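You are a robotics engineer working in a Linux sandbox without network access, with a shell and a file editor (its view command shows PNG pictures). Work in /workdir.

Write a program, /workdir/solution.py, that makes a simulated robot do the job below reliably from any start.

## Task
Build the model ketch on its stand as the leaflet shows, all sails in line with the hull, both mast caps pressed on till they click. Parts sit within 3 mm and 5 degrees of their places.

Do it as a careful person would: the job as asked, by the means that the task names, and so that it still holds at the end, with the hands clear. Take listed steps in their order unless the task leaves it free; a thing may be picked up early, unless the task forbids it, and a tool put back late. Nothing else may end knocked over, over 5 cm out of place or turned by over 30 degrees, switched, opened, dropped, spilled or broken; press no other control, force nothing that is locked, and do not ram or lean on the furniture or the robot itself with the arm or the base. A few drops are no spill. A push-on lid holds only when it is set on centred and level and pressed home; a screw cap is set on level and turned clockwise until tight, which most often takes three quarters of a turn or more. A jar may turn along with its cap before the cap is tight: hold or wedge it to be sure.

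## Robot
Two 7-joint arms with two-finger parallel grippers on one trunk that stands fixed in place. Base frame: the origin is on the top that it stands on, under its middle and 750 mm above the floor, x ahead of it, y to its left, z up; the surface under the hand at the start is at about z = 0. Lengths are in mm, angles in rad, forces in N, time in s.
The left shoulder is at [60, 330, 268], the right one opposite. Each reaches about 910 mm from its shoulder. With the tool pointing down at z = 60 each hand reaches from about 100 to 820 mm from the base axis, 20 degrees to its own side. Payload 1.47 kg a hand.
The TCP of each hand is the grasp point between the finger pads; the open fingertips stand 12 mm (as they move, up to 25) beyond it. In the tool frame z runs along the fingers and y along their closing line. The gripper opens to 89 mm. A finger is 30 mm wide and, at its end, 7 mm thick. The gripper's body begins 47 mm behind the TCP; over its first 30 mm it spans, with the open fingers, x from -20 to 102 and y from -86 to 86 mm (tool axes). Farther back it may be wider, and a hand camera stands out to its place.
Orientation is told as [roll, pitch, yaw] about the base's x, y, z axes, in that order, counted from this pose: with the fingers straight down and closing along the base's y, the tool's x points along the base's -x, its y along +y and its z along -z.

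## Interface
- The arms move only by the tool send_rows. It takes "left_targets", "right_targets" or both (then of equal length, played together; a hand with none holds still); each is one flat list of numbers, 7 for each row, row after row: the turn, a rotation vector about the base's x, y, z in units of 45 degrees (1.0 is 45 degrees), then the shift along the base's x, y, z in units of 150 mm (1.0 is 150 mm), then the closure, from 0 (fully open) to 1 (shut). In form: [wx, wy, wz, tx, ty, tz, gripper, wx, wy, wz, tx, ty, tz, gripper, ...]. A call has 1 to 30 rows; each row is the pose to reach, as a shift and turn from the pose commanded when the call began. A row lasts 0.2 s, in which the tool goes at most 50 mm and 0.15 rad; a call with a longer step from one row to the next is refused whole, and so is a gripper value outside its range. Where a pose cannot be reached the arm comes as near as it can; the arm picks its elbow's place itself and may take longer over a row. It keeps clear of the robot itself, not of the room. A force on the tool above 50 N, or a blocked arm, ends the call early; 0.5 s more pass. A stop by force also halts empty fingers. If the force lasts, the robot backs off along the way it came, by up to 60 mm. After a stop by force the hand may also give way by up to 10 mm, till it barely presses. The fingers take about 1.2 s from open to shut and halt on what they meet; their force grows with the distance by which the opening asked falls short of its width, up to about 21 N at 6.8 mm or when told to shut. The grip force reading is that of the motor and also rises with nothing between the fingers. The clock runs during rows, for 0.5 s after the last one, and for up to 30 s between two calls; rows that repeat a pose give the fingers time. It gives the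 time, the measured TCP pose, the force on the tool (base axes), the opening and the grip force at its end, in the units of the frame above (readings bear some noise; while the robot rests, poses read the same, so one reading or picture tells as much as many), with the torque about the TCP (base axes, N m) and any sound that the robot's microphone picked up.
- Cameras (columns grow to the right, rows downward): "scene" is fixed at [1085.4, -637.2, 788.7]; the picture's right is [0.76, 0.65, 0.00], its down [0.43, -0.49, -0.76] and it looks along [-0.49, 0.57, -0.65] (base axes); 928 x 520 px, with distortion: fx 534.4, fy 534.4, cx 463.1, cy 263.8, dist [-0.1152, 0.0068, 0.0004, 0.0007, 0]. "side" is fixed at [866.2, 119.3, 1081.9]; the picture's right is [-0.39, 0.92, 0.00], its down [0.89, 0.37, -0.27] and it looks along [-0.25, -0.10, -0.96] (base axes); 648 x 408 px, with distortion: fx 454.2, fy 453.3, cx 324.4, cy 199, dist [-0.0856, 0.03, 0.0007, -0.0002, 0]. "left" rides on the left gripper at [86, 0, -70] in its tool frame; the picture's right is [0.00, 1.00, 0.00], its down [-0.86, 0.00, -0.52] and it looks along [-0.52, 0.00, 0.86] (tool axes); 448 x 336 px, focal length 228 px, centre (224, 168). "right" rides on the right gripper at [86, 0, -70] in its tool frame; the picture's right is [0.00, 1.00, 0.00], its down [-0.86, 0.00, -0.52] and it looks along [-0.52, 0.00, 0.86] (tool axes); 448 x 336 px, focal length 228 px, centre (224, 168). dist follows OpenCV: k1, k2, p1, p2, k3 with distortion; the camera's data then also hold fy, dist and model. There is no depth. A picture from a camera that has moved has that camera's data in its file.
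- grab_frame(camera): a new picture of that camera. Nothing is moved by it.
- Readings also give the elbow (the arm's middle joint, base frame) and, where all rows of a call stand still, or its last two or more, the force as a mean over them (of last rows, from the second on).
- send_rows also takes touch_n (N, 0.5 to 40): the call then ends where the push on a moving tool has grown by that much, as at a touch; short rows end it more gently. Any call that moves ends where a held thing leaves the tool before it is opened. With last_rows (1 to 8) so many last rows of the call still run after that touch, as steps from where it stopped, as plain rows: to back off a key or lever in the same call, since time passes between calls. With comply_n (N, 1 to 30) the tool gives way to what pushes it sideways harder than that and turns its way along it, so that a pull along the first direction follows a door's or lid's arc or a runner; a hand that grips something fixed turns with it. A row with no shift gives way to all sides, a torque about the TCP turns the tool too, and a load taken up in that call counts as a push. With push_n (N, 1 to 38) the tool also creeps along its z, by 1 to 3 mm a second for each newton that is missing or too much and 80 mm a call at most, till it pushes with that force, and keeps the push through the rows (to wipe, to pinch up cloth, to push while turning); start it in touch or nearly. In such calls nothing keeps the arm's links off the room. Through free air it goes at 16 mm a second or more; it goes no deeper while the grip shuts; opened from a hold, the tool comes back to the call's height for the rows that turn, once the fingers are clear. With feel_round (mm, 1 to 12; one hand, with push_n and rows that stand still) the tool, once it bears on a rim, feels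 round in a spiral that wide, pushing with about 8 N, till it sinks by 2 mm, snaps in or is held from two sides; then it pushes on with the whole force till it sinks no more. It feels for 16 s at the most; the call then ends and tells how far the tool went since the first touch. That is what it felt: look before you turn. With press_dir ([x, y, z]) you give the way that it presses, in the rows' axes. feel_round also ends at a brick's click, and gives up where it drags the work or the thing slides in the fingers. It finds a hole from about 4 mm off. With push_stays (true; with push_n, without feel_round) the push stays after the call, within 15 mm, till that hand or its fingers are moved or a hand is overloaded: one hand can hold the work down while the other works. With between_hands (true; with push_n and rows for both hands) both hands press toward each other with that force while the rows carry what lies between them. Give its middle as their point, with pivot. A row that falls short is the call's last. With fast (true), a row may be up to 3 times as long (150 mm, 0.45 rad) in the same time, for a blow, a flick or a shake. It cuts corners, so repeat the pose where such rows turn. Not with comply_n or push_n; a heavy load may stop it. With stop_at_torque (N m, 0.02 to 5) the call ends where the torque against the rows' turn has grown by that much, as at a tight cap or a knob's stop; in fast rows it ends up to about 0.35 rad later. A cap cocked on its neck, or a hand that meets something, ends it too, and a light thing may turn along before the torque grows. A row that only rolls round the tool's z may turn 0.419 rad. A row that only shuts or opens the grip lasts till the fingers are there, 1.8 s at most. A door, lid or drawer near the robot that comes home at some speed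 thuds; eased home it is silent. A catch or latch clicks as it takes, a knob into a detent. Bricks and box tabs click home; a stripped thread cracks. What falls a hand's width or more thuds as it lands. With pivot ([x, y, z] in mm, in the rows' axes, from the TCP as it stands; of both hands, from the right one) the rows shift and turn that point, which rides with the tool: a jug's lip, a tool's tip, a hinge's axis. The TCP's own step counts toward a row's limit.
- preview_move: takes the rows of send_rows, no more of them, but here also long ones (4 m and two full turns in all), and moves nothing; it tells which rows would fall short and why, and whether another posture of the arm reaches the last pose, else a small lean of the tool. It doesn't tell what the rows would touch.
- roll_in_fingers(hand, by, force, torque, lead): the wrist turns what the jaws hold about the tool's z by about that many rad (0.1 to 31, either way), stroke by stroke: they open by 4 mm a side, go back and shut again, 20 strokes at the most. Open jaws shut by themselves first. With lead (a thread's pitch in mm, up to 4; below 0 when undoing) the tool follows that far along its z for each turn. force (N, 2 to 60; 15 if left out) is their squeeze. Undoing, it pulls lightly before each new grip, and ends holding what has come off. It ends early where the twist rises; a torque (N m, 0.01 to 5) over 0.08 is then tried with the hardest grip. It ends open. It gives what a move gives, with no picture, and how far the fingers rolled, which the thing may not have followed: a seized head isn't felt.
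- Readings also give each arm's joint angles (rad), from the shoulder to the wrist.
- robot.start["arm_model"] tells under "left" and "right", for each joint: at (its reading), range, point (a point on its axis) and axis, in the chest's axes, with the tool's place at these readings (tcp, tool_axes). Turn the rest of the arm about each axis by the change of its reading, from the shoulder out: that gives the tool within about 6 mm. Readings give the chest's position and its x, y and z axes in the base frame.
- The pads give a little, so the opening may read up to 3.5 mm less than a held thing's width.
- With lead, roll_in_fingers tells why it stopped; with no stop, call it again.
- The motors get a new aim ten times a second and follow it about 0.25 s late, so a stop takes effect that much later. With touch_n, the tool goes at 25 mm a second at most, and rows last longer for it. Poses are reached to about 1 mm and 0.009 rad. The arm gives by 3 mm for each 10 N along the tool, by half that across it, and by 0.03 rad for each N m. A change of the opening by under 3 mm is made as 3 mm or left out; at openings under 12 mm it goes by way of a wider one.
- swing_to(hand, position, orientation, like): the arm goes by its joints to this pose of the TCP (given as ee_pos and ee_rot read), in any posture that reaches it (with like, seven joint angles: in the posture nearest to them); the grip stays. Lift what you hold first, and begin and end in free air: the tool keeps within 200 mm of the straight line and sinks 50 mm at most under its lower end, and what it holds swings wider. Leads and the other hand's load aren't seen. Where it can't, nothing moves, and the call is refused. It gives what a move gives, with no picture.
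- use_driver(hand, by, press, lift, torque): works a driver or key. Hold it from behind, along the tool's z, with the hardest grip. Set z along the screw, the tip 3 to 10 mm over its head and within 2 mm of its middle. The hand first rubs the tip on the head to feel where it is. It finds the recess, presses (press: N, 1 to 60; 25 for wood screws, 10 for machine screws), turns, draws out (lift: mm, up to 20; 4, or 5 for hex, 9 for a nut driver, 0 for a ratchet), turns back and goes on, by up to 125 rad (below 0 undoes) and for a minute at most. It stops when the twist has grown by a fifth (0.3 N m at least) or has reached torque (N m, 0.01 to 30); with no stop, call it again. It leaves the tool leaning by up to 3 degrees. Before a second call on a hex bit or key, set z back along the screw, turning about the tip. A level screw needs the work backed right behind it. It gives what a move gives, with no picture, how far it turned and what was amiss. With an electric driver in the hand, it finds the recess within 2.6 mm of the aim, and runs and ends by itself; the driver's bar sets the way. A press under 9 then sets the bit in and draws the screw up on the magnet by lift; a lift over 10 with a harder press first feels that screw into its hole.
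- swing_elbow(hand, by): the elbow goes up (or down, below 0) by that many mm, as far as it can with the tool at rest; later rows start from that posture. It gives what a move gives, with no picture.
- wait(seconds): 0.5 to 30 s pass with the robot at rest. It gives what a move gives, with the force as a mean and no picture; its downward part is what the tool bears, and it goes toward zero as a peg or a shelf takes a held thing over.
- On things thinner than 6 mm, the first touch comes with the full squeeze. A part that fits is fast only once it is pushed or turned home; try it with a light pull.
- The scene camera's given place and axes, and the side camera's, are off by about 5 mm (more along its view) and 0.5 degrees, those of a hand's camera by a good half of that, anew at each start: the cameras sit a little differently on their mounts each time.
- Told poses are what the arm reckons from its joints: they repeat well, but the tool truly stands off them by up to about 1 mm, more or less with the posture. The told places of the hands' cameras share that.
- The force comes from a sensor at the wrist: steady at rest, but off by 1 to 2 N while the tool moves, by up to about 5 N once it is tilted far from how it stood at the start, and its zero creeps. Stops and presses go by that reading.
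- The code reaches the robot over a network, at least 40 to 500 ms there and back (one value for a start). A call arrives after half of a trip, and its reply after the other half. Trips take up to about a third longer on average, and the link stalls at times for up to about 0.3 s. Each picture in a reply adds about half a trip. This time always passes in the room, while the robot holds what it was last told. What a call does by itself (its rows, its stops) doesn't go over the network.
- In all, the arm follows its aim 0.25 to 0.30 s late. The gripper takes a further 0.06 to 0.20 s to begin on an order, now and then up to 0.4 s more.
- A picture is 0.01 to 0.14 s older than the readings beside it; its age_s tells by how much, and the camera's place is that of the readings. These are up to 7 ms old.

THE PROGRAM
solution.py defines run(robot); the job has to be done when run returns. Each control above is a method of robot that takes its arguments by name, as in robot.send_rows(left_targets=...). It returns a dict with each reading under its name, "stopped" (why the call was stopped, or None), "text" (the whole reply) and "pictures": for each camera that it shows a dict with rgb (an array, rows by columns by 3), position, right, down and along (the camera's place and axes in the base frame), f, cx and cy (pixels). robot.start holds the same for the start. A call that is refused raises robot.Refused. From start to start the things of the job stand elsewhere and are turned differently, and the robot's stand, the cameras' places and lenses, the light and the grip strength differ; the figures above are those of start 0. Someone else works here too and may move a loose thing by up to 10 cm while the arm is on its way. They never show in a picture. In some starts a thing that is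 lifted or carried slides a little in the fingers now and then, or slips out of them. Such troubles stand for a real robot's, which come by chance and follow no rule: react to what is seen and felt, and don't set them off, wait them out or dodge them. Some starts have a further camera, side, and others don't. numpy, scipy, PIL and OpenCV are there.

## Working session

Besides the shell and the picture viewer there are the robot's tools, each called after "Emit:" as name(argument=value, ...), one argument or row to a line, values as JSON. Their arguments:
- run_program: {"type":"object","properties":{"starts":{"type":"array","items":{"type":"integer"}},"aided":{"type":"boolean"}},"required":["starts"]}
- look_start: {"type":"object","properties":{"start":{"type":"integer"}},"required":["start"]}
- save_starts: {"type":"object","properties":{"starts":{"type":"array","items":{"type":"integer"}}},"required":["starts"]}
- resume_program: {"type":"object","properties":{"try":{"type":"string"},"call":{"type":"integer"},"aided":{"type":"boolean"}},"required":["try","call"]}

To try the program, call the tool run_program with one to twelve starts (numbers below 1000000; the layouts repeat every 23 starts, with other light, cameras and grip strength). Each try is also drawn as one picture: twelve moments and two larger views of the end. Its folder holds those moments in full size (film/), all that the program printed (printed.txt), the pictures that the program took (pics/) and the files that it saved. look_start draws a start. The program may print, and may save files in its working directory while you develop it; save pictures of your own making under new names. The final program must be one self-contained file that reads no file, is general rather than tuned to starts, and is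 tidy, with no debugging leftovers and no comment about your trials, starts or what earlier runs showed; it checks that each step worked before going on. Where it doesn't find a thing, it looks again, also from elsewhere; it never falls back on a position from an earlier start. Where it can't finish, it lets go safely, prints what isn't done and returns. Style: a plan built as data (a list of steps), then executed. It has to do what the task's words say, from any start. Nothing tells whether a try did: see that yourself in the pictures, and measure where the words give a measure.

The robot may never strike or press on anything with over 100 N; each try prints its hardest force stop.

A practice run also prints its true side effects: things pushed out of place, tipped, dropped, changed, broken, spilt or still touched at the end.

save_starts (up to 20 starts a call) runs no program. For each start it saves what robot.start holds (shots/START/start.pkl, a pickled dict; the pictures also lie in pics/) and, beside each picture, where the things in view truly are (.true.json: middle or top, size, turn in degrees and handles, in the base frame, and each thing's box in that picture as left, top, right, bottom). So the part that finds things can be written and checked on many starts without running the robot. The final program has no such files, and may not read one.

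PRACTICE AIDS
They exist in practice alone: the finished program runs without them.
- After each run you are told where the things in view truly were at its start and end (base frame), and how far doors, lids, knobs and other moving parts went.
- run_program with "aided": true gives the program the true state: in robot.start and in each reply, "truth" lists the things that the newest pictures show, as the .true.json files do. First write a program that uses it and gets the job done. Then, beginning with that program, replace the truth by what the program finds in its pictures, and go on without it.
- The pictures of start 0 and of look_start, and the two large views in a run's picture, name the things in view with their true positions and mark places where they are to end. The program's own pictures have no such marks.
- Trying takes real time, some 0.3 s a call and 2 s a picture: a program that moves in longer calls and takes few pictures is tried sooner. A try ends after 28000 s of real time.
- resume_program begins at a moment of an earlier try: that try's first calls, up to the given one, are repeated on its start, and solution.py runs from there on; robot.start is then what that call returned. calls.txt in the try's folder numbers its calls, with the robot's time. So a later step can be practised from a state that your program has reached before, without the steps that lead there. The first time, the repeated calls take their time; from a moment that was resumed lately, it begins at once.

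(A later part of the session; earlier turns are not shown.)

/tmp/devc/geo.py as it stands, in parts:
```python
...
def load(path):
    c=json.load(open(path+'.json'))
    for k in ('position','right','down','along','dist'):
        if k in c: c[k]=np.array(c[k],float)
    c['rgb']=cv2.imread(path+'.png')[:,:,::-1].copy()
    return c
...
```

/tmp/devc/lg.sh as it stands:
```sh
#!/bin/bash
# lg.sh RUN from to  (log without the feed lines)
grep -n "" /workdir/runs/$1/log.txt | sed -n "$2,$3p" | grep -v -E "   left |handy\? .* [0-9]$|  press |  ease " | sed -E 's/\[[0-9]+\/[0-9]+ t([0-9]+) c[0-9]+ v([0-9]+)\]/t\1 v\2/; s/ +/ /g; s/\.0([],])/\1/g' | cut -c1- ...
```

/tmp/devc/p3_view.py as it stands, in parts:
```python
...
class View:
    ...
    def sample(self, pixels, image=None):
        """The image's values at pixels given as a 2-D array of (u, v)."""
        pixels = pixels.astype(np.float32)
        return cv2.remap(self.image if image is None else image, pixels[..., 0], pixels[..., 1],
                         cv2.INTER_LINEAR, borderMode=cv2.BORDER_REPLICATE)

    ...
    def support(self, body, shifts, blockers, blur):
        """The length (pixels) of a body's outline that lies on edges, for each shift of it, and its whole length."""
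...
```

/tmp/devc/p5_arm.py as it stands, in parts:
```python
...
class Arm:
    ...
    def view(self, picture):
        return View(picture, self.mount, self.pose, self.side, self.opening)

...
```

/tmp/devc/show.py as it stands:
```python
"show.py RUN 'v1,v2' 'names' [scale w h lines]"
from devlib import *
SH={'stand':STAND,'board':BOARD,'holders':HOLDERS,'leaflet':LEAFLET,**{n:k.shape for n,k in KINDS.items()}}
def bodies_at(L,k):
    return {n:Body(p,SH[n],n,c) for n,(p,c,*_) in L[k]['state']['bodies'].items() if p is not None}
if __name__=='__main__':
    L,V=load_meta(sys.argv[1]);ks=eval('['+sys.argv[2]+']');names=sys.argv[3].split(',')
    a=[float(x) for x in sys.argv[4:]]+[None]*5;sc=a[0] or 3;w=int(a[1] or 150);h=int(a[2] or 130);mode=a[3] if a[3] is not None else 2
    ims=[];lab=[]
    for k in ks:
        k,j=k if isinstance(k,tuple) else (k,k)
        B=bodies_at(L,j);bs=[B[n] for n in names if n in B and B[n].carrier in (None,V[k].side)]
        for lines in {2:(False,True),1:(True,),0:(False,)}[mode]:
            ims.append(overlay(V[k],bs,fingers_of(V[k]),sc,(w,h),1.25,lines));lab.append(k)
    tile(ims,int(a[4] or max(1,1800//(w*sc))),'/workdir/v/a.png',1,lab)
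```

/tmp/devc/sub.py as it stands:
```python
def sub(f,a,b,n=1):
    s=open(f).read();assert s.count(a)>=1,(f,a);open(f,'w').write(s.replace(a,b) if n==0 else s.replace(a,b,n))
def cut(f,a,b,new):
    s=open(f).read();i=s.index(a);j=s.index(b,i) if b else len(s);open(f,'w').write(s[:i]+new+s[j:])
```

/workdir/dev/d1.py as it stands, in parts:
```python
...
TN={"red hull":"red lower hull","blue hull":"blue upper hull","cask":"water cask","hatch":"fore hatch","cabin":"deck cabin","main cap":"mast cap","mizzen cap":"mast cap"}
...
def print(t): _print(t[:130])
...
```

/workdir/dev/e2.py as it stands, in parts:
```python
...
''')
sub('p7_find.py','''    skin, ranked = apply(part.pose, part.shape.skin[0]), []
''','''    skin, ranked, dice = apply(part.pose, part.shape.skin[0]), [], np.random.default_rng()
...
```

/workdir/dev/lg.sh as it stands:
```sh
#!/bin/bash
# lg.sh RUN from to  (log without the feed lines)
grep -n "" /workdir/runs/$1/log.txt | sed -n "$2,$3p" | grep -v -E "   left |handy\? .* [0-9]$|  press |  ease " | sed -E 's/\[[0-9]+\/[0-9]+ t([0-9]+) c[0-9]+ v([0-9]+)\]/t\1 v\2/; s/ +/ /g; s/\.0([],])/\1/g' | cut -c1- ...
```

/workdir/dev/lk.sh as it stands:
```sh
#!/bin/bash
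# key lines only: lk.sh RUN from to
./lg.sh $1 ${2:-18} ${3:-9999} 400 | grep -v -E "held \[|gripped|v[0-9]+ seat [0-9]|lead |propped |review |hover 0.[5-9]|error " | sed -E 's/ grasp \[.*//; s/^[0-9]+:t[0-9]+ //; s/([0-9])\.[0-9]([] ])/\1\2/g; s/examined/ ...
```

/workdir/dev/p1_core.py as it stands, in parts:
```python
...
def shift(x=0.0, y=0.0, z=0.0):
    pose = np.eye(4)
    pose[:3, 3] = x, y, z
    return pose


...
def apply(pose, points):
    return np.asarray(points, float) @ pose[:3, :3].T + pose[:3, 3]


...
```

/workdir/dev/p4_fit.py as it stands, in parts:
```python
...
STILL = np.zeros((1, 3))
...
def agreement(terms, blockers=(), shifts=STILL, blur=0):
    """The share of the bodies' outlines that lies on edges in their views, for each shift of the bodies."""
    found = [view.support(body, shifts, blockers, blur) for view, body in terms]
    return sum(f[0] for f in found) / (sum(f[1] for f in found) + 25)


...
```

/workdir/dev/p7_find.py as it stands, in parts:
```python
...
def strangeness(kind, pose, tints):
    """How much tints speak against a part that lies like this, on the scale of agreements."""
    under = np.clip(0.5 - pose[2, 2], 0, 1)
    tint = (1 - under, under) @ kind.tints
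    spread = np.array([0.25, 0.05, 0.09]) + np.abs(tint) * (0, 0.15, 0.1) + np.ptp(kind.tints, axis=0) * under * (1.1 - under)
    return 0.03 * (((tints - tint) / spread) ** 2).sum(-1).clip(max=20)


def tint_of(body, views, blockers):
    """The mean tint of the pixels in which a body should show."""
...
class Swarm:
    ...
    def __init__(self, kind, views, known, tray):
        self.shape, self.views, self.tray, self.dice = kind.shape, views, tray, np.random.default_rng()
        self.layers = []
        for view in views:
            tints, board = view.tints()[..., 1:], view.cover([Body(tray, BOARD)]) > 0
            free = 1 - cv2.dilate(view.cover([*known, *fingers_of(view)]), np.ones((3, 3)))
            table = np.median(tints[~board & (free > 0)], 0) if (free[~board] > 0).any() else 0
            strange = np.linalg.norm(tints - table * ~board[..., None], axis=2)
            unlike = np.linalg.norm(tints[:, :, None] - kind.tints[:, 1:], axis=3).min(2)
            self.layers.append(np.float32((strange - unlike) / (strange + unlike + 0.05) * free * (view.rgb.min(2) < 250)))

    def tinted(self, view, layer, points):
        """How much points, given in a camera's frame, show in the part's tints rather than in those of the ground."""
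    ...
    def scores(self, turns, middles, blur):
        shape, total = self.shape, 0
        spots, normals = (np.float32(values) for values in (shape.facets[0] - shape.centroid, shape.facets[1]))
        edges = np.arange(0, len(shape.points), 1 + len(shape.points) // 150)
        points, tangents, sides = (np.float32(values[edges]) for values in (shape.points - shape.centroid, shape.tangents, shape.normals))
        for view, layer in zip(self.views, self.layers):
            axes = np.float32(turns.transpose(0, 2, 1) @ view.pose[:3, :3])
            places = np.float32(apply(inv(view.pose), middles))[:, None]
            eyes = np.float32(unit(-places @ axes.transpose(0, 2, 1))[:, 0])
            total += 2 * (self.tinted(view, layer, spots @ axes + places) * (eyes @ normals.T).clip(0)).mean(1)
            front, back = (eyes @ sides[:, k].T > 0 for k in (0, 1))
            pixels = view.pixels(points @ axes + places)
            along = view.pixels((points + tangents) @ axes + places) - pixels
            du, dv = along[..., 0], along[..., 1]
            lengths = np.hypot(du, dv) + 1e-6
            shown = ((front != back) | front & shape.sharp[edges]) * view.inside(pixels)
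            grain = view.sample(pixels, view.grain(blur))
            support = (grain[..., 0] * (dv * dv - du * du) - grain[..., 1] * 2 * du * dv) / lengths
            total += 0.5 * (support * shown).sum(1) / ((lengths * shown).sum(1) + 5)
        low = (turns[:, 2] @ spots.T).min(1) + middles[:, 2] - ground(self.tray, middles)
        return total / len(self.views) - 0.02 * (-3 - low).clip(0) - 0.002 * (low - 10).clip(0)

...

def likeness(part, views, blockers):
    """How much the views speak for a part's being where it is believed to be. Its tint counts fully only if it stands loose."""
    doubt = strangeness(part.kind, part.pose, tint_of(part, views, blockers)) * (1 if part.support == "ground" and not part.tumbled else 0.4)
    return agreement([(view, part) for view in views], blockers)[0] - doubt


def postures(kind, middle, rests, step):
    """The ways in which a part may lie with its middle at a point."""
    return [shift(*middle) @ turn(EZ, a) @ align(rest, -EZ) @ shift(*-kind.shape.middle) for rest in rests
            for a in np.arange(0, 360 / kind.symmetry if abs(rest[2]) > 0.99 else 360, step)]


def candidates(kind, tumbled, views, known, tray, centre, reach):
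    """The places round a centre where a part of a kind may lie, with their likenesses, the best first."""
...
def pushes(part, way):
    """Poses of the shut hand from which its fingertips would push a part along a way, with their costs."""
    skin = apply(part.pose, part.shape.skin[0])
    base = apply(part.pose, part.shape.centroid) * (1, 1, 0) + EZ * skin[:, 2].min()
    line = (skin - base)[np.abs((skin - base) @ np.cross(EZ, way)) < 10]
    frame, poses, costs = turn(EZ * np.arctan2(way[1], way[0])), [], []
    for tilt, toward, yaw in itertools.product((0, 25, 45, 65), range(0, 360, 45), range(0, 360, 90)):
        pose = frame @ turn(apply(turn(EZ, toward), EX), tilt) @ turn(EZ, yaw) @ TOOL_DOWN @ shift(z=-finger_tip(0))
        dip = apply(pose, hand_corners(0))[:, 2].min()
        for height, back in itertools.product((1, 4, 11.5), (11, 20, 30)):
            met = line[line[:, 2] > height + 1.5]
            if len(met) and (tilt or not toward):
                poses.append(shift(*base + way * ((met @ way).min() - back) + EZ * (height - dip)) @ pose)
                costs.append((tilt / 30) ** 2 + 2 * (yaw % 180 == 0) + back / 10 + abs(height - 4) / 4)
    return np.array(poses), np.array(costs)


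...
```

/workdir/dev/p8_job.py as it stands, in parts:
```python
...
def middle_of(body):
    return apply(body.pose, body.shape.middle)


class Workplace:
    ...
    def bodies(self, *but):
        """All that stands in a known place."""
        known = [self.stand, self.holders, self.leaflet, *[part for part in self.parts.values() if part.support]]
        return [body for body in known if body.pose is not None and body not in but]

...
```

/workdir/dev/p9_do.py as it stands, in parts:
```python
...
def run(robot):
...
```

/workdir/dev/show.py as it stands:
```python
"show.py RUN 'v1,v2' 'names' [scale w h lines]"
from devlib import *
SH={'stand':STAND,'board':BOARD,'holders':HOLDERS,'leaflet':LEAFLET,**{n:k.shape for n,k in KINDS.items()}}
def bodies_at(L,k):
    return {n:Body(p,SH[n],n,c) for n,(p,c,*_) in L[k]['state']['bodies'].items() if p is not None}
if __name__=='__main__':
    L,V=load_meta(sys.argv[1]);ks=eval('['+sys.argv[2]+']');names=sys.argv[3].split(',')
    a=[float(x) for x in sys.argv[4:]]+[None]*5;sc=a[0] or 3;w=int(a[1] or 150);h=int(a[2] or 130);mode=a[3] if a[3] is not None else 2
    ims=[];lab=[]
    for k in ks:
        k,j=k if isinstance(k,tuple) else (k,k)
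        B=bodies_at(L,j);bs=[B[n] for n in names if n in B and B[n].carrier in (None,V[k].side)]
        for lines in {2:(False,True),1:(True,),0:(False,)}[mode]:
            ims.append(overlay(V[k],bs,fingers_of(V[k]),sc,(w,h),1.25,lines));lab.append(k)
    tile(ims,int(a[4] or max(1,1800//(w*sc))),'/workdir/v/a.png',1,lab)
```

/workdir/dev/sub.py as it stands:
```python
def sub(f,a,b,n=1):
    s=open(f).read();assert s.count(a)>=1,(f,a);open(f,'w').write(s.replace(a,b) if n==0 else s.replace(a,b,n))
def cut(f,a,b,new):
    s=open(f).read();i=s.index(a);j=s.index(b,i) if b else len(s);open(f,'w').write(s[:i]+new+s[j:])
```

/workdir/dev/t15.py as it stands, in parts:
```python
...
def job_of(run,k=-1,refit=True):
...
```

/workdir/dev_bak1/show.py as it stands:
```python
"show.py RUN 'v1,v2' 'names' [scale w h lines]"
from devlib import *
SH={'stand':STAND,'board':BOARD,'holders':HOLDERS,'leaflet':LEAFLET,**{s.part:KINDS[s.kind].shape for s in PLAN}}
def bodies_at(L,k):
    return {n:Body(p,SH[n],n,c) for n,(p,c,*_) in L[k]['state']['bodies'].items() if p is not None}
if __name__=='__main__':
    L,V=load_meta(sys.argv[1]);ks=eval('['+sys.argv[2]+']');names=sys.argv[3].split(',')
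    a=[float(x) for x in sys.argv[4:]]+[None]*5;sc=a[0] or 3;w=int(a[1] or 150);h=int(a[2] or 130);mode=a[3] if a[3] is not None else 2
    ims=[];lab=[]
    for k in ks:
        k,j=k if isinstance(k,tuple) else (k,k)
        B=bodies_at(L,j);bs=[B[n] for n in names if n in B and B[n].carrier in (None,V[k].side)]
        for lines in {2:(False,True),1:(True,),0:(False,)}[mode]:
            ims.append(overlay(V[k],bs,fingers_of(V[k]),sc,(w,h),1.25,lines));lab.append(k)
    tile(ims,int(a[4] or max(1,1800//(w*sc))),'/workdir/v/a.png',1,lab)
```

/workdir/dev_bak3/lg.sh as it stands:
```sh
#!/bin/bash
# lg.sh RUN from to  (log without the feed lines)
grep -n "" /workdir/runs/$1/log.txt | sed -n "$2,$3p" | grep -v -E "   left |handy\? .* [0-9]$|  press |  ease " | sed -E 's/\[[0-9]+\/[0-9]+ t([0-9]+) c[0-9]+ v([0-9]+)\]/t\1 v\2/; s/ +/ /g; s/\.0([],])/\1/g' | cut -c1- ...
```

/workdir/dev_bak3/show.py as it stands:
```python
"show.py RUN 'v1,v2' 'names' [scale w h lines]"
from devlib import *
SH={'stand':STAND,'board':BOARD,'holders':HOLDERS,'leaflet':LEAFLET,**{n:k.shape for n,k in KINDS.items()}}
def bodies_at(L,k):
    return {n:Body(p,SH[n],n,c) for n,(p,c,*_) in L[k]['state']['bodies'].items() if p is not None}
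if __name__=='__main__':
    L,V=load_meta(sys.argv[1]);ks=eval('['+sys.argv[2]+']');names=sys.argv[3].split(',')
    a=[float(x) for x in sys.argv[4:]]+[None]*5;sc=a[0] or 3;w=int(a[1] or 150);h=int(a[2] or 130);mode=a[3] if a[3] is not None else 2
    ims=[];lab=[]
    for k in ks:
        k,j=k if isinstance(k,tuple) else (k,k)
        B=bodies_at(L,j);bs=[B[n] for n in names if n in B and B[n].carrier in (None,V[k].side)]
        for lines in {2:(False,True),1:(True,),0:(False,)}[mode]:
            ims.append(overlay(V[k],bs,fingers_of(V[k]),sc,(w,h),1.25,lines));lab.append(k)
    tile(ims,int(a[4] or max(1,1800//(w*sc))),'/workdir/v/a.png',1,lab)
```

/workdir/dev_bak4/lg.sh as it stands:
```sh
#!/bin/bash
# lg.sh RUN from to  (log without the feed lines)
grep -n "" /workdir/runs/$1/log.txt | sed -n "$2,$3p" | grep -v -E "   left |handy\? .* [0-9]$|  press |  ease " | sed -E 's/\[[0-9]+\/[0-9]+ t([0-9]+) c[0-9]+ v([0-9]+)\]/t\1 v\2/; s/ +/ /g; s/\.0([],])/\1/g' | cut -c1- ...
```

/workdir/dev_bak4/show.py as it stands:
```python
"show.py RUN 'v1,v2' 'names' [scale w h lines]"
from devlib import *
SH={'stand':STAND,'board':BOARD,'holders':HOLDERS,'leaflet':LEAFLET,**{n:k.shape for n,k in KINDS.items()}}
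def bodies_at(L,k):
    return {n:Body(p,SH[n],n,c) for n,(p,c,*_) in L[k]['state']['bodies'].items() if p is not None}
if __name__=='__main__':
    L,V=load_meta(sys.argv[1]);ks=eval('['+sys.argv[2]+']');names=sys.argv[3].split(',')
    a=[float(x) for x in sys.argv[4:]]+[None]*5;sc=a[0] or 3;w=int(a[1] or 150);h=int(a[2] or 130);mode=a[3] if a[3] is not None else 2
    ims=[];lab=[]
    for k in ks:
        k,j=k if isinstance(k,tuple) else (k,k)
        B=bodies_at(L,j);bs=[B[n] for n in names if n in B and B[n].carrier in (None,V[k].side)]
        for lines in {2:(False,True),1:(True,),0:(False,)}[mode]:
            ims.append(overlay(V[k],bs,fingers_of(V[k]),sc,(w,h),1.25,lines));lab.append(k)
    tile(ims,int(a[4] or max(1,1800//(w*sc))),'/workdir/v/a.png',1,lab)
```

Emit:
run_program(
  starts=[1,4,10,12],
  aided=true,
)

```text
start 1: the program ran to its end; ended at 2331 s after 1620 calls; force stops 0; side effects: none; picture: runs/035_start1/film.png
truly, at the start (base frame, mm): red lower hull middle [725.0, -280.0, 28.0], turned 90.0 degrees; blue upper hull middle [725.0, 180.0, 34.0], turned 90.0 degrees; rudder middle [650.0, -402.0, 49.0], turned 90.0 degrees; bowsprit middle [650.0, 259.0, 25.0], turned -82.0 degrees; deck cabin middle [618.0, -312.0, 25.0], turned -87.0 degrees; lifebuoy middle [707.0, -103.0, 15.0], turned -119.0 degrees; water cask middle [656.0, -201.0, 21.0], turned -142.0 degrees; dinghy middle [780.0, -77.0, 14.0], turned 98.0 degrees; fore hatch middle [600.0, 125.0, 18.0], turned -138.0 degrees; long mast middle [575.0, 345.0, 109.0], turned 90.0 degrees; short mast middle [575.0, -445.0, 71.0], turned 90.0 degrees; large sail middle [460.0, -346.0, 75.0], turned 90.0 degrees; topsail middle [460.0, 306.0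, 42.0], turned 90.0 degrees; small sail middle [545.0, -349.0, 63.0], turned 90.0 degrees; foresail middle [540.0, 238.0, 84.0], turned 90.0 degrees; mast cap middle [666.0, 136.0, 18.0], turned 44.0 degrees
truly, at the end (base frame, mm): red lower hull middle [550.0, -60.0, 58.0], turned 90.0 degrees; blue upper hull middle [549.0, -59.0, 88.0], turned 90.0 degrees; rudder middle [650.0, -402.0, 49.0], turned 90.0 degrees; bowsprit middle [650.0, 259.0, 25.0], turned -29.0 degrees; deck cabin middle [618.0, -312.0, 25.0], turned -87.0 degrees; lifebuoy middle [707.0, -103.0, 15.0], turned -119.0 degrees; water cask middle [656.0, -201.0, 21.0], turned -142.0 degrees; dinghy middle [781.0, -77.0, 13.0], turned 95.0 degrees; fore hatch middle [536.0, 92.0, 18.0], turned -147.0 degrees; long mast middle [550.0, -17.0, 185.0], turned -62.0 degrees; short mast middle [550.0, -161.0, 147.0], turned -142.0 degrees; large sail middle [551.0, -78.0, 175.0], turned 91.0 degrees; topsail middle [549.0, -57.0, 236.0], turned 89.0 degrees; small sail middle [552.0, -199.0, 162.0], turned 92.0 degrees; foresail middle [549.0, 72.0, 160.0], turned 90.0 degrees; mast cap middle [550.0, -162.0, 204.0], turned -89.0 degrees

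start 4: the program ran to its end; ended at 5139 s after 2766 calls; force stops 0; side effects: none; picture: runs/035_start4/film.png
truly, at the start (base frame, mm): red lower hull middle [625.0, -330.0, 28.0], turned 90.0 degrees; blue upper hull middle [625.0, 130.0, 34.0], turned 90.0 degrees; rudder middle [550.0, -452.0, 49.0], turned 90.0 degrees; bowsprit middle [550.0, 209.0, 25.0], turned -79.0 degrees; deck cabin middle [500.0, -443.0, 25.0], turned 177.0 degrees; lifebuoy middle [683.0, -279.0, 4.0], turned -70.0 degrees; water cask middle [560.0, -80.0, 21.0], turned 146.0 degrees; dinghy middle [510.0, -290.0, 19.0], turned 156.0 degrees; fore hatch middle [662.0, -65.0, 18.0], turned 121.0 degrees; long mast middle [475.0, 295.0, 109.0], turned 90.0 degrees; short mast middle [475.0, -495.0, 71.0], turned 90.0 degrees; large sail middle [360.0, -396.0, 75.0], turned 90.0 degrees; topsail middle [360.0, 256.0, 42.0], turned 90.0 degrees; small sail middle [445.0, -399.0, 63.0], turned 90.0 degrees; foresail middle [440.0, 188.0, 84.0], turned 90.0 degrees; mast cap middle [566.0, -272.0, 18.0], turned -1.0 degrees
truly, at the end (base frame, mm): red lower hull middle [450.0, -109.0, 58.0], turned 90.0 degrees; blue upper hull middle [450.0, -109.0, 88.0], turned 91.0 degrees; rudder middle [550.0, -452.0, 49.0], turned 90.0 degrees; bowsprit middle [550.0, 210.0, 25.0], turned -29.0 degrees; deck cabin middle [500.0, -443.0, 25.0], turned 177.0 degrees; lifebuoy middle [683.0, -279.0, 4.0], turned -70.0 degrees; water cask middle [560.0, -80.0, 21.0], turned 146.0 degrees; dinghy middle [510.0, -290.0, 19.0], turned 156.0 degrees; fore hatch middle [662.0, -65.0, 18.0], turned 121.0 degrees; long mast middle [450.0, -67.0, 185.0], turned -176.0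 degrees; short mast middle [451.0, -210.0, 147.0], turned -87.0 degrees; large sail middle [450.0, -127.0, 175.0], turned 91.0 degrees; topsail middle [363.0, 130.0, 15.0], turned 79.0 degrees; small sail middle [451.0, -249.0, 162.0], turned 90.0 degrees; foresail middle [489.0, -83.0, 71.0], turned -177.0 degrees; mast cap middle [450.0, -69.0, 280.0], turned -169.0 degrees
FAILED topsail: no grasp serves for the topsail
FAILED foresail: the foresail is not where it was
FAILED foresail: the grip missed the foresail

start 10: the program ran to its end; ended at 2709 s after 1573 calls; force stops 0; side effects: none; picture: runs/035_start10/film.png
truly, at the start (base frame, mm): red lower hull middle [775.0, -280.0, 28.0], turned 90.0 degrees; blue upper hull middle [808.0, 275.0, 34.0], turned -95.0 degrees; rudder middle [700.0, -402.0, 49.0], turned 90.0 degrees; bowsprit middle [700.0, 259.0, 25.0], turned -87.0 degrees; deck cabin middle [638.0, -285.0, 25.0], turned 155.0 degrees; lifebuoy middle [753.0, -100.0, 15.0], turned 139.0 degrees; water cask middle [678.0, 78.0, 21.0], turned 85.0 degrees; dinghy middle [621.0, -215.0, 19.0], turned 149.0 degrees; fore hatch middle [694.0, -65.0, 18.0], turned -63.0 degrees; long mast middle [625.0, 345.0, 109.0], turned 90.0 degrees; short mast middle [625.0, -445.0, 71.0], turned 90.0 degrees; large sail middle [510.0, -346.0, 75.0], turned 90.0 degrees; topsail middle [510.0, 306.0, 42.0], turned 90.0 degrees; small sail middle [595.0, -349.0, 63.0], turned 90.0 degrees; foresail middle [590.0, 238.0, 84.0], turned 90.0 degrees; mast cap middle [653.0, 228.0, 18.0], turned -178.0 degrees
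truly, at the end (base frame, mm): red lower hull middle [600.0, -59.0, 58.0], turned 90.0 degrees; blue upper hull middle [600.0, -59.0, 88.0], turned 90.0 degrees; rudder middle [700.0, -402.0, 49.0], turned 90.0 degrees; bowsprit middle [700.0, 260.0, 25.0], turned -28.0 degrees; deck cabin middle [638.0, -285.0, 25.0], turned 155.0 degrees; lifebuoy middle [753.0, -100.0, 15.0], turned 139.0 degrees; water cask middle [678.0, 78.0, 21.0], turned 84.0 degrees; dinghy middle [621.0, -215.0, 19.0], turned 149.0 degrees; fore hatch middle [694.0, -65.0, 18.0], turned -63.0 degrees; long mast middle [600.0, -17.0, 185.0], turned 49.0 degrees; short mast middle [600.0, -160.0, 147.0], turned 103.0 degrees; large sail middle [599.0, -77.0, 174.0], turned 89.0 degrees; topsail middle [600.0, -57.0, 236.0], turned 91.0 degrees; small sail middle [600.0, -199.0, 162.0], turned 91.0 degrees; foresail middle [600.0, 72.0, 160.0], turned 90.0 degrees; mast cap middle [600.0, -19.0, 280.0], turned 58.0 degrees

start 12: the program ran to its end; ended at 2380 s after 1625 calls; force stops 0; side effects: none; picture: runs/035_start12/film.png
truly, at the start (base frame, mm): red lower hull middle [675.0, -280.0, 28.0], turned 90.0 degrees; blue upper hull middle [675.0, 180.0, 34.0], turned 90.0 degrees; rudder middle [600.0, -402.0, 49.0], turned 90.0 degrees; bowsprit middle [600.0, 259.0, 25.0], turned -78.0 degrees; deck cabin middle [458.0, -437.0, 25.0], turned -26.0 degrees; lifebuoy middle [686.0, -42.0, 15.0], turned 169.0 degrees; water cask middle [571.0, -27.0, 21.0], turned 109.0 degrees; dinghy middle [730.0, -67.0, 13.0], turned 93.0 degrees; fore hatch middle [570.0, -122.0, 18.0], turned -10.0 degrees; long mast middle [525.0, 345.0, 109.0], turned 90.0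 degrees; short mast middle [525.0, -445.0, 71.0], turned 90.0 degrees; large sail middle [410.0, -346.0, 75.0], turned 90.0 degrees; topsail middle [410.0, 306.0, 42.0], turned 90.0 degrees; small sail middle [495.0, -349.0, 63.0], turned 90.0 degrees; foresail middle [490.0, 238.0, 84.0], turned 90.0 degrees; mast cap middle [568.0, 151.0, 18.0], turned 29.0 degrees
truly, at the end (base frame, mm): red lower hull middle [500.0, -59.0, 58.0], turned 90.0 degrees; blue upper hull middle [500.0, -59.0, 88.0], turned 90.0 degrees; rudder middle [600.0, -402.0, 49.0], turned 90.0 degrees; bowsprit middle [600.0, 260.0, 25.0], turned -28.0 degrees; deck cabin middle [456.0, -437.0, 25.0], turned -25.0 degrees; lifebuoy middle [686.0, -42.0, 15.0], turned 169.0 degrees; water cask middle [571.0, -27.0, 21.0], turned 109.0 degrees; dinghy middle [731.0, -67.0, 13.0], turned 93.0 degrees; fore hatch middle [570.0, -122.0, 18.0], turned -10.0 degrees; long mast middle [499.0, -17.0, 185.0], turned 160.0 degrees; short mast middle [500.0, -161.0, 147.0], turned -36.0 degrees; large sail middle [499.0, -78.0, 174.0], turned 90.0 degrees; topsail middle [500.0, -57.0, 236.0], turned 90.0 degrees; small sail middle [500.0, -200.0, 162.0], turned 89.0 degrees; foresail middle [499.0, 72.0, 160.0], turned 90.0 degrees; mast cap middle [499.0, -20.0, 280.0], turned -156.0 degrees
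```

```bash
cd /workdir/dev; for s in 1 10 12; do echo "-- $s"; ./lk.sh 035_start$s | grep -E "DROP|SETBACK|shove|hand over|FAILED|END|STOPPED|stopovers" | cut -c1-70 | sed -E 's/ from \[.*//; s/ at \[.*//; s/stopovers \[([0-9]+).*/so \1/; s/SETBACK the .* slipped out/s/' | tr '\n' ';'; echo; done;  ./lk.sh 035_start4 | awk '/== fit topsail/{f=1} f' | head -70
```

```text
-- 1
v39 SETBACK the red hull is not where it was;v58 DROP short mast;v58 s;v90 DROP small sail;v90 s;v98 so 104;v104 hand over small sail to left;v120 DROP large sail;v120 s;v145 DROP topsail;v145 s;v153 so 101;v159 hand over topsail to left;v175 DROP foresail;v175 s;v206 DROP mizzen cap;v206 s;v212 so 20;v259 END rss 434 MB;
-- 10
v19 so 13;v52 DROP short mast;v52 s;v84 DROP small sail;v84 s;v92 so 104;v98 hand over small sail to left;v114 DROP large sail;v114 s;v123 so 111;v129 hand over large sail to left;v145 DROP topsail;v145 s;v153 so 101;v159 hand over topsail to right;v161 SETBACK the topsail is not where it was;v166 so 100;v172 hand over topsail to right;v188 DROP foresail;v188 s;v224 DROP main cap;v224 s;v256 END rss 442 MB;
-- 12
v19 so 19;v63 DROP long mast;v63 s;v95 DROP small sail;v95 s;v122 DROP large sail;v122 s;v130 so 108;v136 hand over large sail to right;v152 DROP topsail;v152 s;v160 shove topsail by [ -46. -111. 0.];v165 so 105;v171 hand over topsail to left;v187 DROP foresail;v187 s;v204 hand over foresail to left;v209 hand over foresail to right;v219 SETBACK the foresail does not sit right;v244 DROP main cap;v244 s;v277 END rss 506 MB;
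v151 == fit topsail
v153 ex topsail holder 2 0.72 (0.72) at [359 255 41] hd 89 tilt 1 TRUE [360, 256, 41] 90 1
v153 take topsail left cost 1 tilt 1
v157 HEARD thud
v157 DROP topsail from [382. 158. 244.]
v157 SETBACK the topsail slipped out
v163 search topsail 4 perch 0 [0.68, 0.61, 0.49, 0.26, 0.22, 0.08, 0.06]
v166 ex topsail ground 3 0.63 (0.64) at [390 154 18] hd 61 tilt 76 TRUE [391, 154, 18] 61 76
v166 handy? topsail None
v166 reach in right 5 tilt 25
v166 shove topsail by [-23. -55. 0.] at [390 154 18] hd 61 tilt 76 TRUE [391, 154, 18] 61 76
v169 search topsail 3 perch 0 [0.69, 0.62, 0.27, 0.25, 0.24, 0.24, 0.15]
v171 ex topsail ground 2 0.64 (0.66) at [391 146. 18] hd 68 tilt 76 TRUE [392, 147, 18] 69 75
v171 handy? topsail None
v171 reach in right 4 tilt 25
v171 shove topsail by [-23. -55. 0.] at [391 146. 18] hd 68 tilt 76 TRUE [392, 147, 18] 69 75
v174 search topsail 3 perch 0 [0.69, 0.62, 0.38, 0.35, 0.27, 0.23, 0.23]
v176 ex topsail ground 2 0.66 (0.69) at [384 92. 15] hd 81 tilt 89 TRUE [385, 92, 15] 82 90
v176 handy? topsail None
v176 reach in right 5 tilt 25
v176 shove topsail by [-34. 83. 0.] at [384 92. 15] hd 81 tilt 89 TRUE [385, 92, 15] 82 90
v180 search topsail 4 perch 0 [0.67, 0.38, 0.3, 0.3, 0.29, 0.16, 0.15]
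v182 ex topsail ground 2 0.58 (0.61) at [381 94 15] hd 81 tilt 90 TRUE [382, 94, 15] 81 90
v182 handy? topsail None
v182 reach in left 3 tilt 25
v182 shove topsail by [-42. 42. 0.] at [381 94 15] hd 81 tilt 90 TRUE [382, 94, 15] 81 90
v186 search topsail 4 perch 0 [0.7, 0.25, 0.24, 0.21, 0.19, 0.18, 0.18]
v188 ex topsail ground 2 0.62 (0.65) at [381 94 15] hd 81 tilt 89 TRUE [382, 94, 15] 81 90
v188 SETBACK no grasp serves for the topsail
v192 ex topsail ground 2 0.68 (0.71) at [381 94 16. ] hd 81 tilt 90 TRUE [382, 94, 15] 81 90
v192 handy? topsail None
v192 reach in right 4 tilt 25
v192 shove topsail by [-34. 83. 0.] at [381 94 16. ] hd 81 tilt 90 TRUE [382, 94, 15] 81 90
v195 search topsail 3 perch 0 [0.67, 0.33, 0.33, 0.32, 0.31, 0.2, 0.15]
v197 ex topsail ground 2 0.57 (0.60) at [380 94 15] hd 81 tilt 89 TRUE [380, 95, 15] 81 90
v197 handy? topsail None
v197 reach in right 5 tilt 25
v197 shove topsail by [-34. 83. 0.] at [380 94 15] hd 81 tilt 89 TRUE [380, 95, 15] 81 90
v201 search topsail 4 perch 0 [0.66, 0.33, 0.32, 0.29, 0.29, 0.25, 0.14]
v203 ex topsail ground 2 0.58 (0.62) at [377 96 15] hd 80 tilt 89 TRUE [378, 97, 15] 81 90
v203 handy? topsail None
v203 reach in left 3 tilt 25
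v203 shove topsail by [-21. 21. 0.] at [377 96 15] hd 80 tilt 89 TRUE [378, 97, 15] 81 90
v206 search topsail 3 perch 0 [0.67, 0.29, 0.26, 0.26, 0.24, 0.23, 0.19]
v208 ex topsail ground 2 0.58 (0.61) at [377 97. 15] hd 80 tilt 89 TRUE [378, 97, 15] 81 90
v208 handy? topsail None
v208 reach in right 5 tilt 25
v208 shove topsail by [-34. 83. 0.] at [377 97. 15] hd 80 tilt 89 TRUE [378, 97, 15] 81 90
v212 search topsail 4 perch 0 [0.63, 0.56, 0.27, 0.25, 0.21, 0.2, 0.15]
v214 ex topsail ground 2 0.58 (0.61) at [377 97 15] hd 80 tilt 90 TRUE [377, 98, 15] 80 90
v214 SETBACK no grasp serves for the topsail
v218 ex topsail ground 2 0.67 (0.70) at [377 97 16. ] hd 80 tilt 90 TRUE [377, 98, 15] 80 90
v218 handy? topsail None
v218 reach in right 4 tilt 25
v218 shove topsail by [-21. 21. 0.] at [377 97 16. ] hd 80 tilt 90 TRUE [377, 98, 15] 80 90
v222 search topsail 4 perch 0 [0.65, 0.28, 0.27, 0.26, 0.25, 0.23, 0.19]
v224 ex topsail ground 2 0.63 (0.67) at [375 99 15] hd 80 tilt 90 TRUE [375, 101, 15] 80 90
v224 handy? topsail None
v224 reach in left 3 tilt 45
v224 shove topsail by [-34. 83. 0.] at [375 99 15] hd 80 tilt 90 TRUE [375, 101, 15] 80 90
v227 search topsail 3 perch 0 [0.69, 0.45, 0.27, 0.25, 0.22, 0.22, 0.17]
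v229 ex topsail ground 2 0.65 (0.69) at [371 109 15] hd 79 tilt 90 TRUE [372, 110, 15] 79 90
v229 handy? topsail None
v229 reach in left 3 tilt 45
v229 shove topsail by [-34. 83. 0.] at [371 109 15] hd 79 tilt 90 TRUE [372, 110, 15] 79 90
v232 search topsail 3 perch 0 [0.67, 0.6, 0.6, 0.43, 0.25, 0.22, 0.18]
v234 ex topsail ground 2 0.62 (0.66) at [369 115 15] hd 79 tilt 90 TRUE [370, 116, 15] 79 90
v234 handy? topsail None
v234 reach in left 3 tilt 25
v234 shove topsail by [-23. 55. 0.] at [369 115 15] hd 79 tilt 90 TRUE [370, 116, 15] 79 90
```

```bash
cd /workdir/dev; grep -n "shove" ../runs/035_start4/log.txt | head -8 | cut -c1-70; cat > t42.py <<'E'
import pickle,sys
L=pickle.load(open('/workdir/runs/%s/calls.pkl'%sys.argv[1],'rb'));side=sys.argv[2]
for a in sys.argv[3:]:
  a,b=map(int,a.split(':'))
  for i in range(a,b):
    n,k,r=L[i]
    if r.get(side+'_ee_pos'): print(i,n[:5],k,r.get(side+'_ee_pos'),r.get(side+'_opening'),r.get(side+'_ft_force'),(r.get('stopped') or '')[:70])
  print()
E
c=$(grep "shove" ../runs/035_start4/log.txt | sed -n 3p | sed -E 's/.* c([0-9]+) .*/\1/'); d=$(grep "shove" ../runs/035_start4/log.txt | sed -n 1p | sed -E 's/.* c([0-9]+) .*/\1/'); python t42.py 035_start4 right $((d-1)):$((d+7)) $((c-1)):$((c+7)); python show.py 035_start4 '164,165,174,175' 'topsail' 2 200 200 1 4
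```

```text
243:[1043/300 t1662 c979 v166]   shove topsail by [-23. -55.   0.] at 
250:[1094/323 t1749 c1021 v171]   shove topsail by [-23. -55.   0.] at
257:[1133/337 t1824 c1060 v176]   shove topsail by [-34.  83.   0.] at
264:[1175/353 t1904 c1101 v182]   shove topsail by [-42.  42.   0.] at
276:[1249/386 t2030 c1164 v192]   shove topsail by [-34.  83.   0.] at
283:[1291/401 t2107 c1202 v197]   shove topsail by [-34.  83.   0.] at
290:[1336/417 t2191 c1244 v203]   shove topsail by [-21.  21.   0.] at
297:[1379/432 t2263 c1282 v208]   shove topsail by [-34.  83.   0.] at
978 send_ {} [399.4, 221.7, 79.3] 0.0 [0.0, -1.0, 0.3] 
979 send_ {'touch_n': 3} [410.8, 216.2, 52.2] 0.0 [-0.7, -1.0, 0.7] 
980 send_ {} [410.6, 216.8, 49.9] 0.0 [-0.5, -1.0, 0.6] 
981 send_ {'touch_n': 6} [403.4, 198.2, 51.4] 0.0 [-0.4, -1.1, 0.8] stopped in row 1 (right hand): the force on the tool changed by as muc
982 send_ {} [403.7, 202.2, 50.6] 0.0 [-0.5, -0.9, 0.6] 
983 send_ {} [381.1, 211.7, 105.0] 0.0 [-0.2, -0.5, 0.7] 
984 send_ {} [384.3, -54.3, 202.4] 0.0 [0.1, -0.6, 0.0] 
985 send_ {} [388.2, -320.9, 300.8] 0.0 [0.6, -0.1, -0.7] 

1059 send_ {} [369.2, 124.8, 79.2] 0.0 [-0.6, -1.1, 0.9] 
1060 send_ {'touch_n': 3} [380.5, 120.1, 52.2] 0.0 [-0.4, -0.9, 0.8] 
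1061 send_ {} [380.2, 120.2, 49.9] 0.0 [-0.3, -0.7, 0.7] 
1062 send_ {'touch_n': 6} [341.7, 212.8, 50.2] 0.0 [-0.5, -0.8, 0.9] 
1063 send_ {} [343.8, 209.2, 50.8] 0.0 [-0.5, -0.8, 0.8] 
1064 send_ {} [320.2, 219.0, 105.1] 0.0 [-0.1, -0.8, 1.1] 
1065 send_ {} [343.0, 10.1, 180.9] 0.0 [0.2, -0.7, -0.1] 
1066 send_ {} [365.6, -199.3, 257.6] 0.0 [0.3, -0.6, -0.1] 
```

View /workdir/v/a.png

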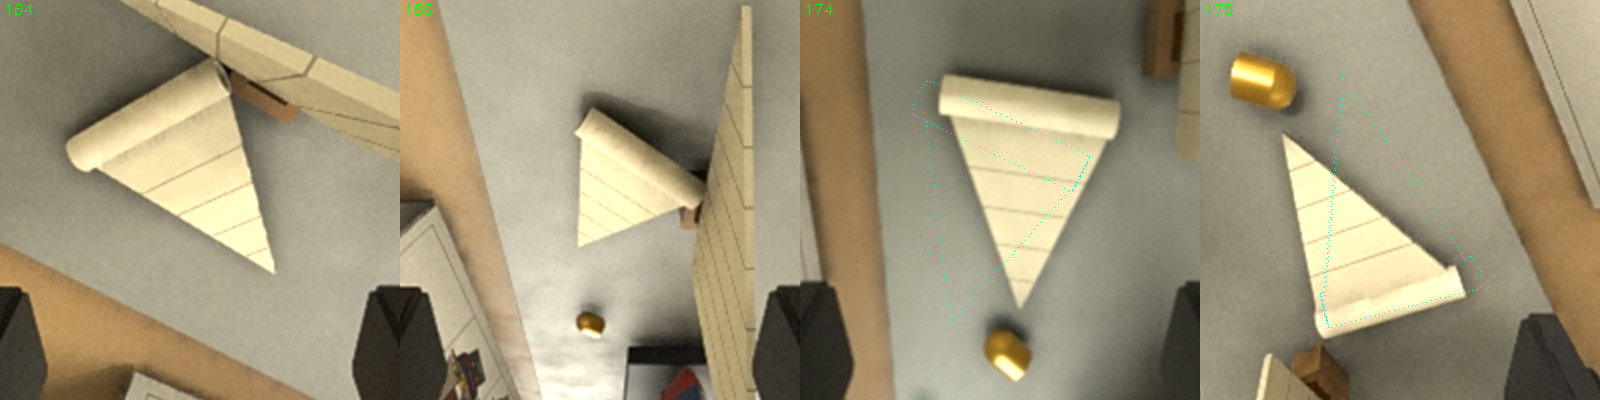

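```bash
cd /workdir/dev; ./lg.sh 035_start4 1 9999 400 | awk '/== fit foresail/{f=1} /== fit mizzen/{f=0} f' | grep -v -E "held \[|lead |propped |review " | sed -E 's/^[0-9]+:t[0-9]+ //; s/([0-9])\.[0-9]([] ])/\1\2/g; s/examined/ex/; s/ views//' | cut -c1-130 | head -50
```

```text
v243 == fit foresail
v245 ex foresail holder 2 0.70 (0.70) at [441 188 85] hd 90 tilt 2 TRUE [442, 189, 84] 90 3
v245 take foresail left cost 0 tilt 3 grasp [15. 0. 88] z [ 0. 0. -1.] x [1. 0. 0.] open 21
v246 hover 0.72 at [441 188 85] hd 90 tilt 2 TRUE [442, 189, 84] 90 3
v247 gripped 2 force [ 0 -0 0]
v249 DROP foresail from [471. 3. 228.]
v249 SETBACK the foresail slipped out
v253 seat 0.47 0.48 0.49 moved [ 0. -0 0] [-0 0. -0]
v253 ex foresail seat 2 0.12 (0.13) at [449 18 162] hd 89 tilt 1 TRUE [489, -83, 72] -177 90
v258 search foresail 5 perch 0 [0.61, 0.59, 0.57, 0.41, 0.18, 0.09, 0.09]
v260 ex foresail ground 2 0.53 (0.54) at [297 3 2] hd -43 tilt 88 TRUE [489, -83, 72] -177 90
v260 handy? foresail None
v260 reach in left 3 tilt 25
v260 shove foresail by [-11. -28. 0.] at [297 3 2] hd -43 tilt 88 TRUE [489, -83, 72] -177 90
v263 search foresail 3 perch 0 [0.47, 0.46, 0.46, 0.33, 0.33, 0.31, 0.29]
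v265 ex foresail ground 2 0.55 (0.58) at [324 -36 12] hd -46 tilt 90 TRUE [489, -83, 72] -177 90
v265 handy? foresail None
v265 reach in right 8 tilt 65
v265 reach in left 10 tilt 65
v265 reach in left 4 tilt 25
v265 shove foresail by [ 0. 30. 0.] at [324 -36 12] hd -46 tilt 90 TRUE [489, -83, 72] -177 90
v268 search foresail 3 perch 0 [0.53, 0.52, 0.51, 0.45, 0.41, 0.39, 0.35]
v270 ex foresail ground 2 0.50 (0.57) at [322 -23 2] hd 46 tilt 90 TRUE [489, -83, 72] -177 90
v272 ex foresail ground 2 0.42 (0.47) at [323 10 10] hd 46 tilt 90 TRUE [489, -83, 72] -177 90
v274 ex foresail ground 2 0.41 (0.48) at [322 70 2] hd -45 tilt 90 TRUE [489, -83, 72] -177 90
v274 handy? foresail None
v274 reach in left 4 tilt 25
v274 shove foresail by [ 0. 30. 0.] at [322 -23 2] hd 46 tilt 90 TRUE [489, -83, 72] -177 90
v277 search foresail 3 perch 0 [0.59, 0.55, 0.54, 0.44, 0.42, 0.38, 0.28]
v279 ex foresail ground 2 0.44 (0.51) at [324 79 8] hd -46 tilt 93 TRUE [489, -83, 72] -177 90
v281 ex foresail ground 2 0.41 (0.47) at [323 16 10] hd 46 tilt 90 TRUE [489, -83, 72] -177 90
v283 ex foresail ground 2 0.54 (0.62) at [323 -46 74] hd 65 tilt 56 TRUE [489, -83, 72] -177 90
v285 ex foresail ground 2 0.48 (0.54) at [323 -43 1] hd 46 tilt 90 TRUE [489, -83, 72] -177 90
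v287 search foresail 2 perch 0 [0.45, 0.45, 0.43, 0.39, 0.33, 0.3, 0.27]
v289 ex foresail ground 2 0.43 (0.49) at [323 -40 10] hd -46 tilt 90 TRUE [489, -83, 72] -177 90
v291 ex foresail ground 2 0.55 (0.62) at [323. -63 75] hd 67 tilt 56 TRUE [489, -83, 72] -177 90
v291 take foresail right cost 3 tilt 37 grasp [ -1 0. 107] z [-0.38 -0. -0.92] x [ 0.92 0. -0.38] open 21
v292 hover 0.69 at [324 -63 75] hd 66 tilt 56 TRUE [489, -83, 72] -177 90
v293 gripped 0 force [ 2 2. -2]
v293 SETBACK the grip missed the foresail
v297 ex foresail ground 2 0.62 (0.66) at [324 -63 11] hd 45 tilt 90 TRUE [489, -83, 72] -177 90
v297 handy? foresail None
v297 reach in right 9 tilt 65
v297 reach in right 8 tilt 65
v297 reach in right 4 tilt 25
v297 shove foresail by [ 0. 90. 0.] at [324 -63 11] hd 45 tilt 90 TRUE [489, -83, 72] -177 90
v301 search foresail 4 perch 0 [0.46, 0.44, 0.42, 0.42, 0.38, 0.29, 0.21]
v303 ex foresail ground 2 0.49 (0.57) at [319 -36 1] hd -46 tilt 98 TRUE [489, -83, 72] -177 90
v305 ex foresail ground 2 0.36 (0.43) at [322 123 2. ] hd 46 tilt 89 TRUE [489, -83, 72] -177 90
v307 ex foresail ground 2 0.41 (0.47) at [323 -89 11] hd 46 tilt 90 TRUE [489, -83, 72] -177 90
```

```bash
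cd /workdir/dev; python show.py 035_start4 '253,254,255,256,257,(258,260),(259,260),(291,292)' 'foresail' 1 448 336 1 4
```

```text
(no output)
```

View /workdir/v/a.png

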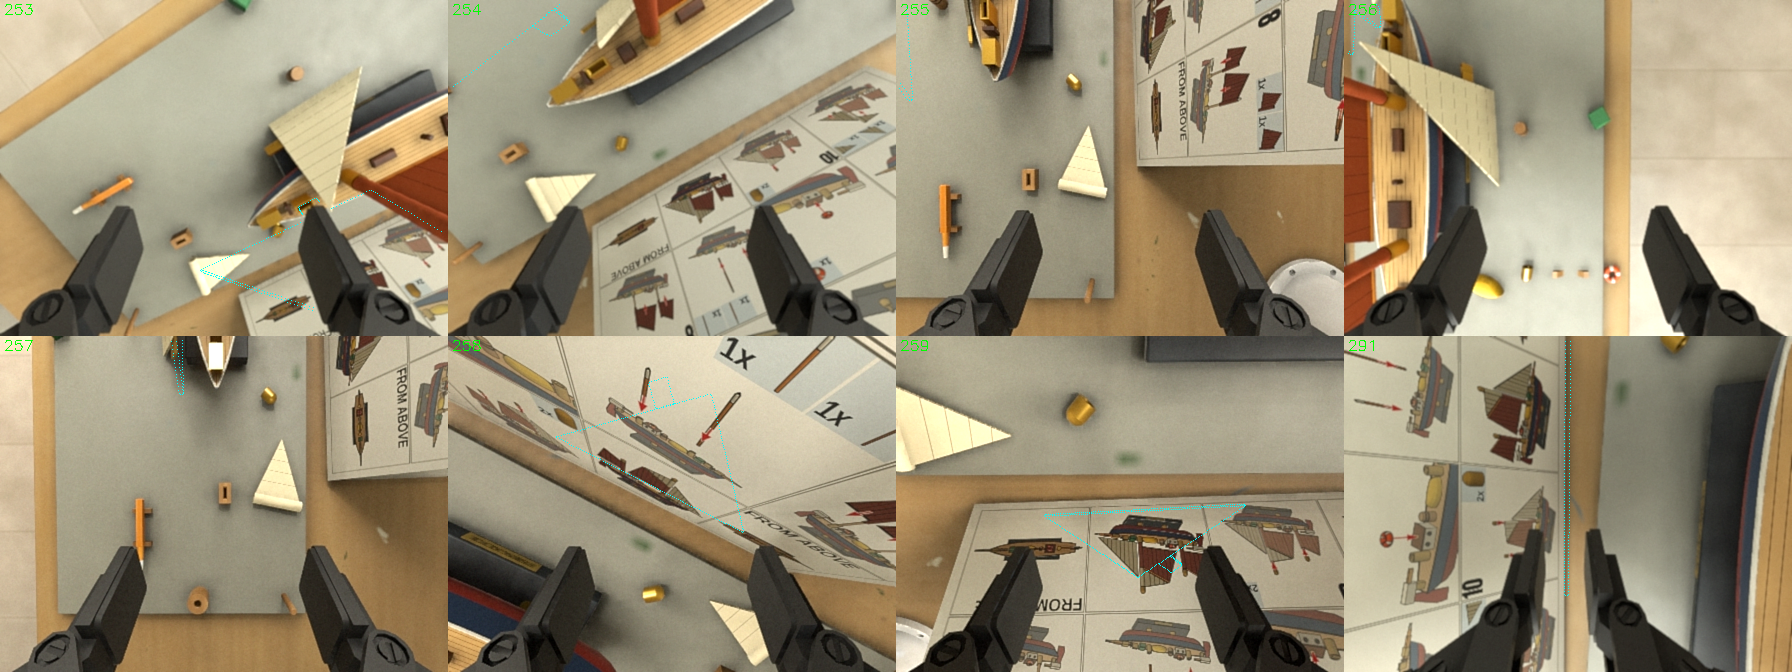

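```bash
cd /workdir/dev; cat > e4.py <<'E'
from sub import sub,cut
cut('p7_find.py','def likeness(','def postures(','''def likeness(part, views, blockers):
    """How much the views speak for a part's being where it is believed to be.

    Its tint counts fully only if it stands loose. A loose one is also doubted if most of it would be hidden.
    """
    loose = part.support == "ground"
    doubt = strangeness(part.kind, part.pose, tint_of(part, views, blockers)) * (1 if loose and not part.tumbled else 0.4)
    shown, whole = (sum(view.support(part, STILL, hiding, 0)[1] for view in views) for hiding in (blockers, ()))
    return agreement([(view, part) for view in views], blockers)[0] * (min(1, shown / (0.75 * whole + 1)) if loose else 1) - doubt


''')
sub('p7_find.py','''        self.layers = []
''','''        self.layers, self.frees = [], []
''')
sub('p7_find.py','''(view.rgb.min(2) < 250)))
''','''(view.rgb.min(2) < 250)))
            self.frees.append(free)
''')
sub('p7_find.py','''        for view, layer in zip(self.views, self.layers):
            axes''','''        for view, layer, free in zip(self.views, self.layers, self.frees):
            axes''')
sub('p7_find.py','''total += 0.5 * (support * shown).sum(1)''','''total += 0.5 * (support * shown * view.sample(pixels, free)).sum(1)''')
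sub('p7_find.py','for height, back in itertools.product((1, 4, 11.5), (11, 20, 30)):','for height, back in itertools.product((1, 4, 12), (11, 20, 30)):')
sub('p7_find.py','met = line[line[:, 2] > height + 1.5]','met = line[line[:, 2] > 1.3 * height + 1.2]')
sub('p7_find.py','''    return np.array(poses), np.array(costs)''','''    return np.reshape(poses, (-1, 4, 4)), np.random.default_rng().normal(costs, 0.5)''')
E
python e4.py; cat > t56.py <<'E'
"replay of a search round: run name views state centre"
from t15 import *
def case(run,n,ks,state):
    job=job_of(run,state);p=job.parts[n];views=[job.views[k] for k in ks];t=job.L[ks[-1]]['truth'][TN.get(n,n)];c=np.array(t['centre'],float)
    last=middle_of(p);p.support=None;t0=time.time();row=[]
    for s,pose in candidates(p.kind,True,views,job.bodies(p),job.board.pose,shift(*last[:2],11),(180,180)):
        row.append('%.2f d%.0f'%(s,np.linalg.norm(apply(pose,p.shape.middle)-c)))
    print(run[4:],n,t['yaw'],t['tilt'],' | '.join(row),'%.0fs'%(time.time()-t0),flush=True)
if __name__=='__main__':
  for a in [('035_start4','foresail',range(253,258),253)]*3+[('033_start63','foresail',range(216,221),216),('033_start64','small sail',range(153,156),153),('033_start58','topsail',range(206,210),206),('035_start4','topsail',range(159,163),159)]: case(*a)
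E
python t56.py
```

```text
start4 foresail -177.0 90 0.50 d224 | 0.50 d181 | 0.42 d221 | 0.33 d221 | 0.24 d173 | 0.17 d145 | 0.09 d59 16s
start4 foresail -177.0 90 0.50 d224 | 0.50 d181 | 0.49 d2 | 0.42 d221 | 0.37 d195 | 0.17 d145 | 0.14 d61 16s
start4 foresail -177.0 90 0.50 d224 | 0.50 d181 | 0.49 d2 | 0.42 d221 | 0.38 d193 | 0.24 d183 | 0.17 d145 17s
start63 foresail 91.0 14 0.57 d0 | 0.44 d20 | 0.30 d53 | 0.22 d111 | 0.21 d145 | 0.20 d156 | 0.19 d150 16s
start64 small sail 115.0 56 0.64 d1 | 0.64 d1 | 0.64 d1 | 0.26 d25 | 0.02 d238 | -0.04 d171 | -0.13 d116 10s
start58 topsail -56.0 90 0.54 d10 | 0.36 d185 | 0.34 d166 | 0.31 d195 | 0.16 d199 | 0.16 d215 | 0.13 d54 12s
start4 topsail 61.0 76 0.68 d1 | 0.61 d1 | 0.49 d10 | 0.46 d10 | 0.26 d20 | 0.08 d148 | 0.06 d130 11s
```

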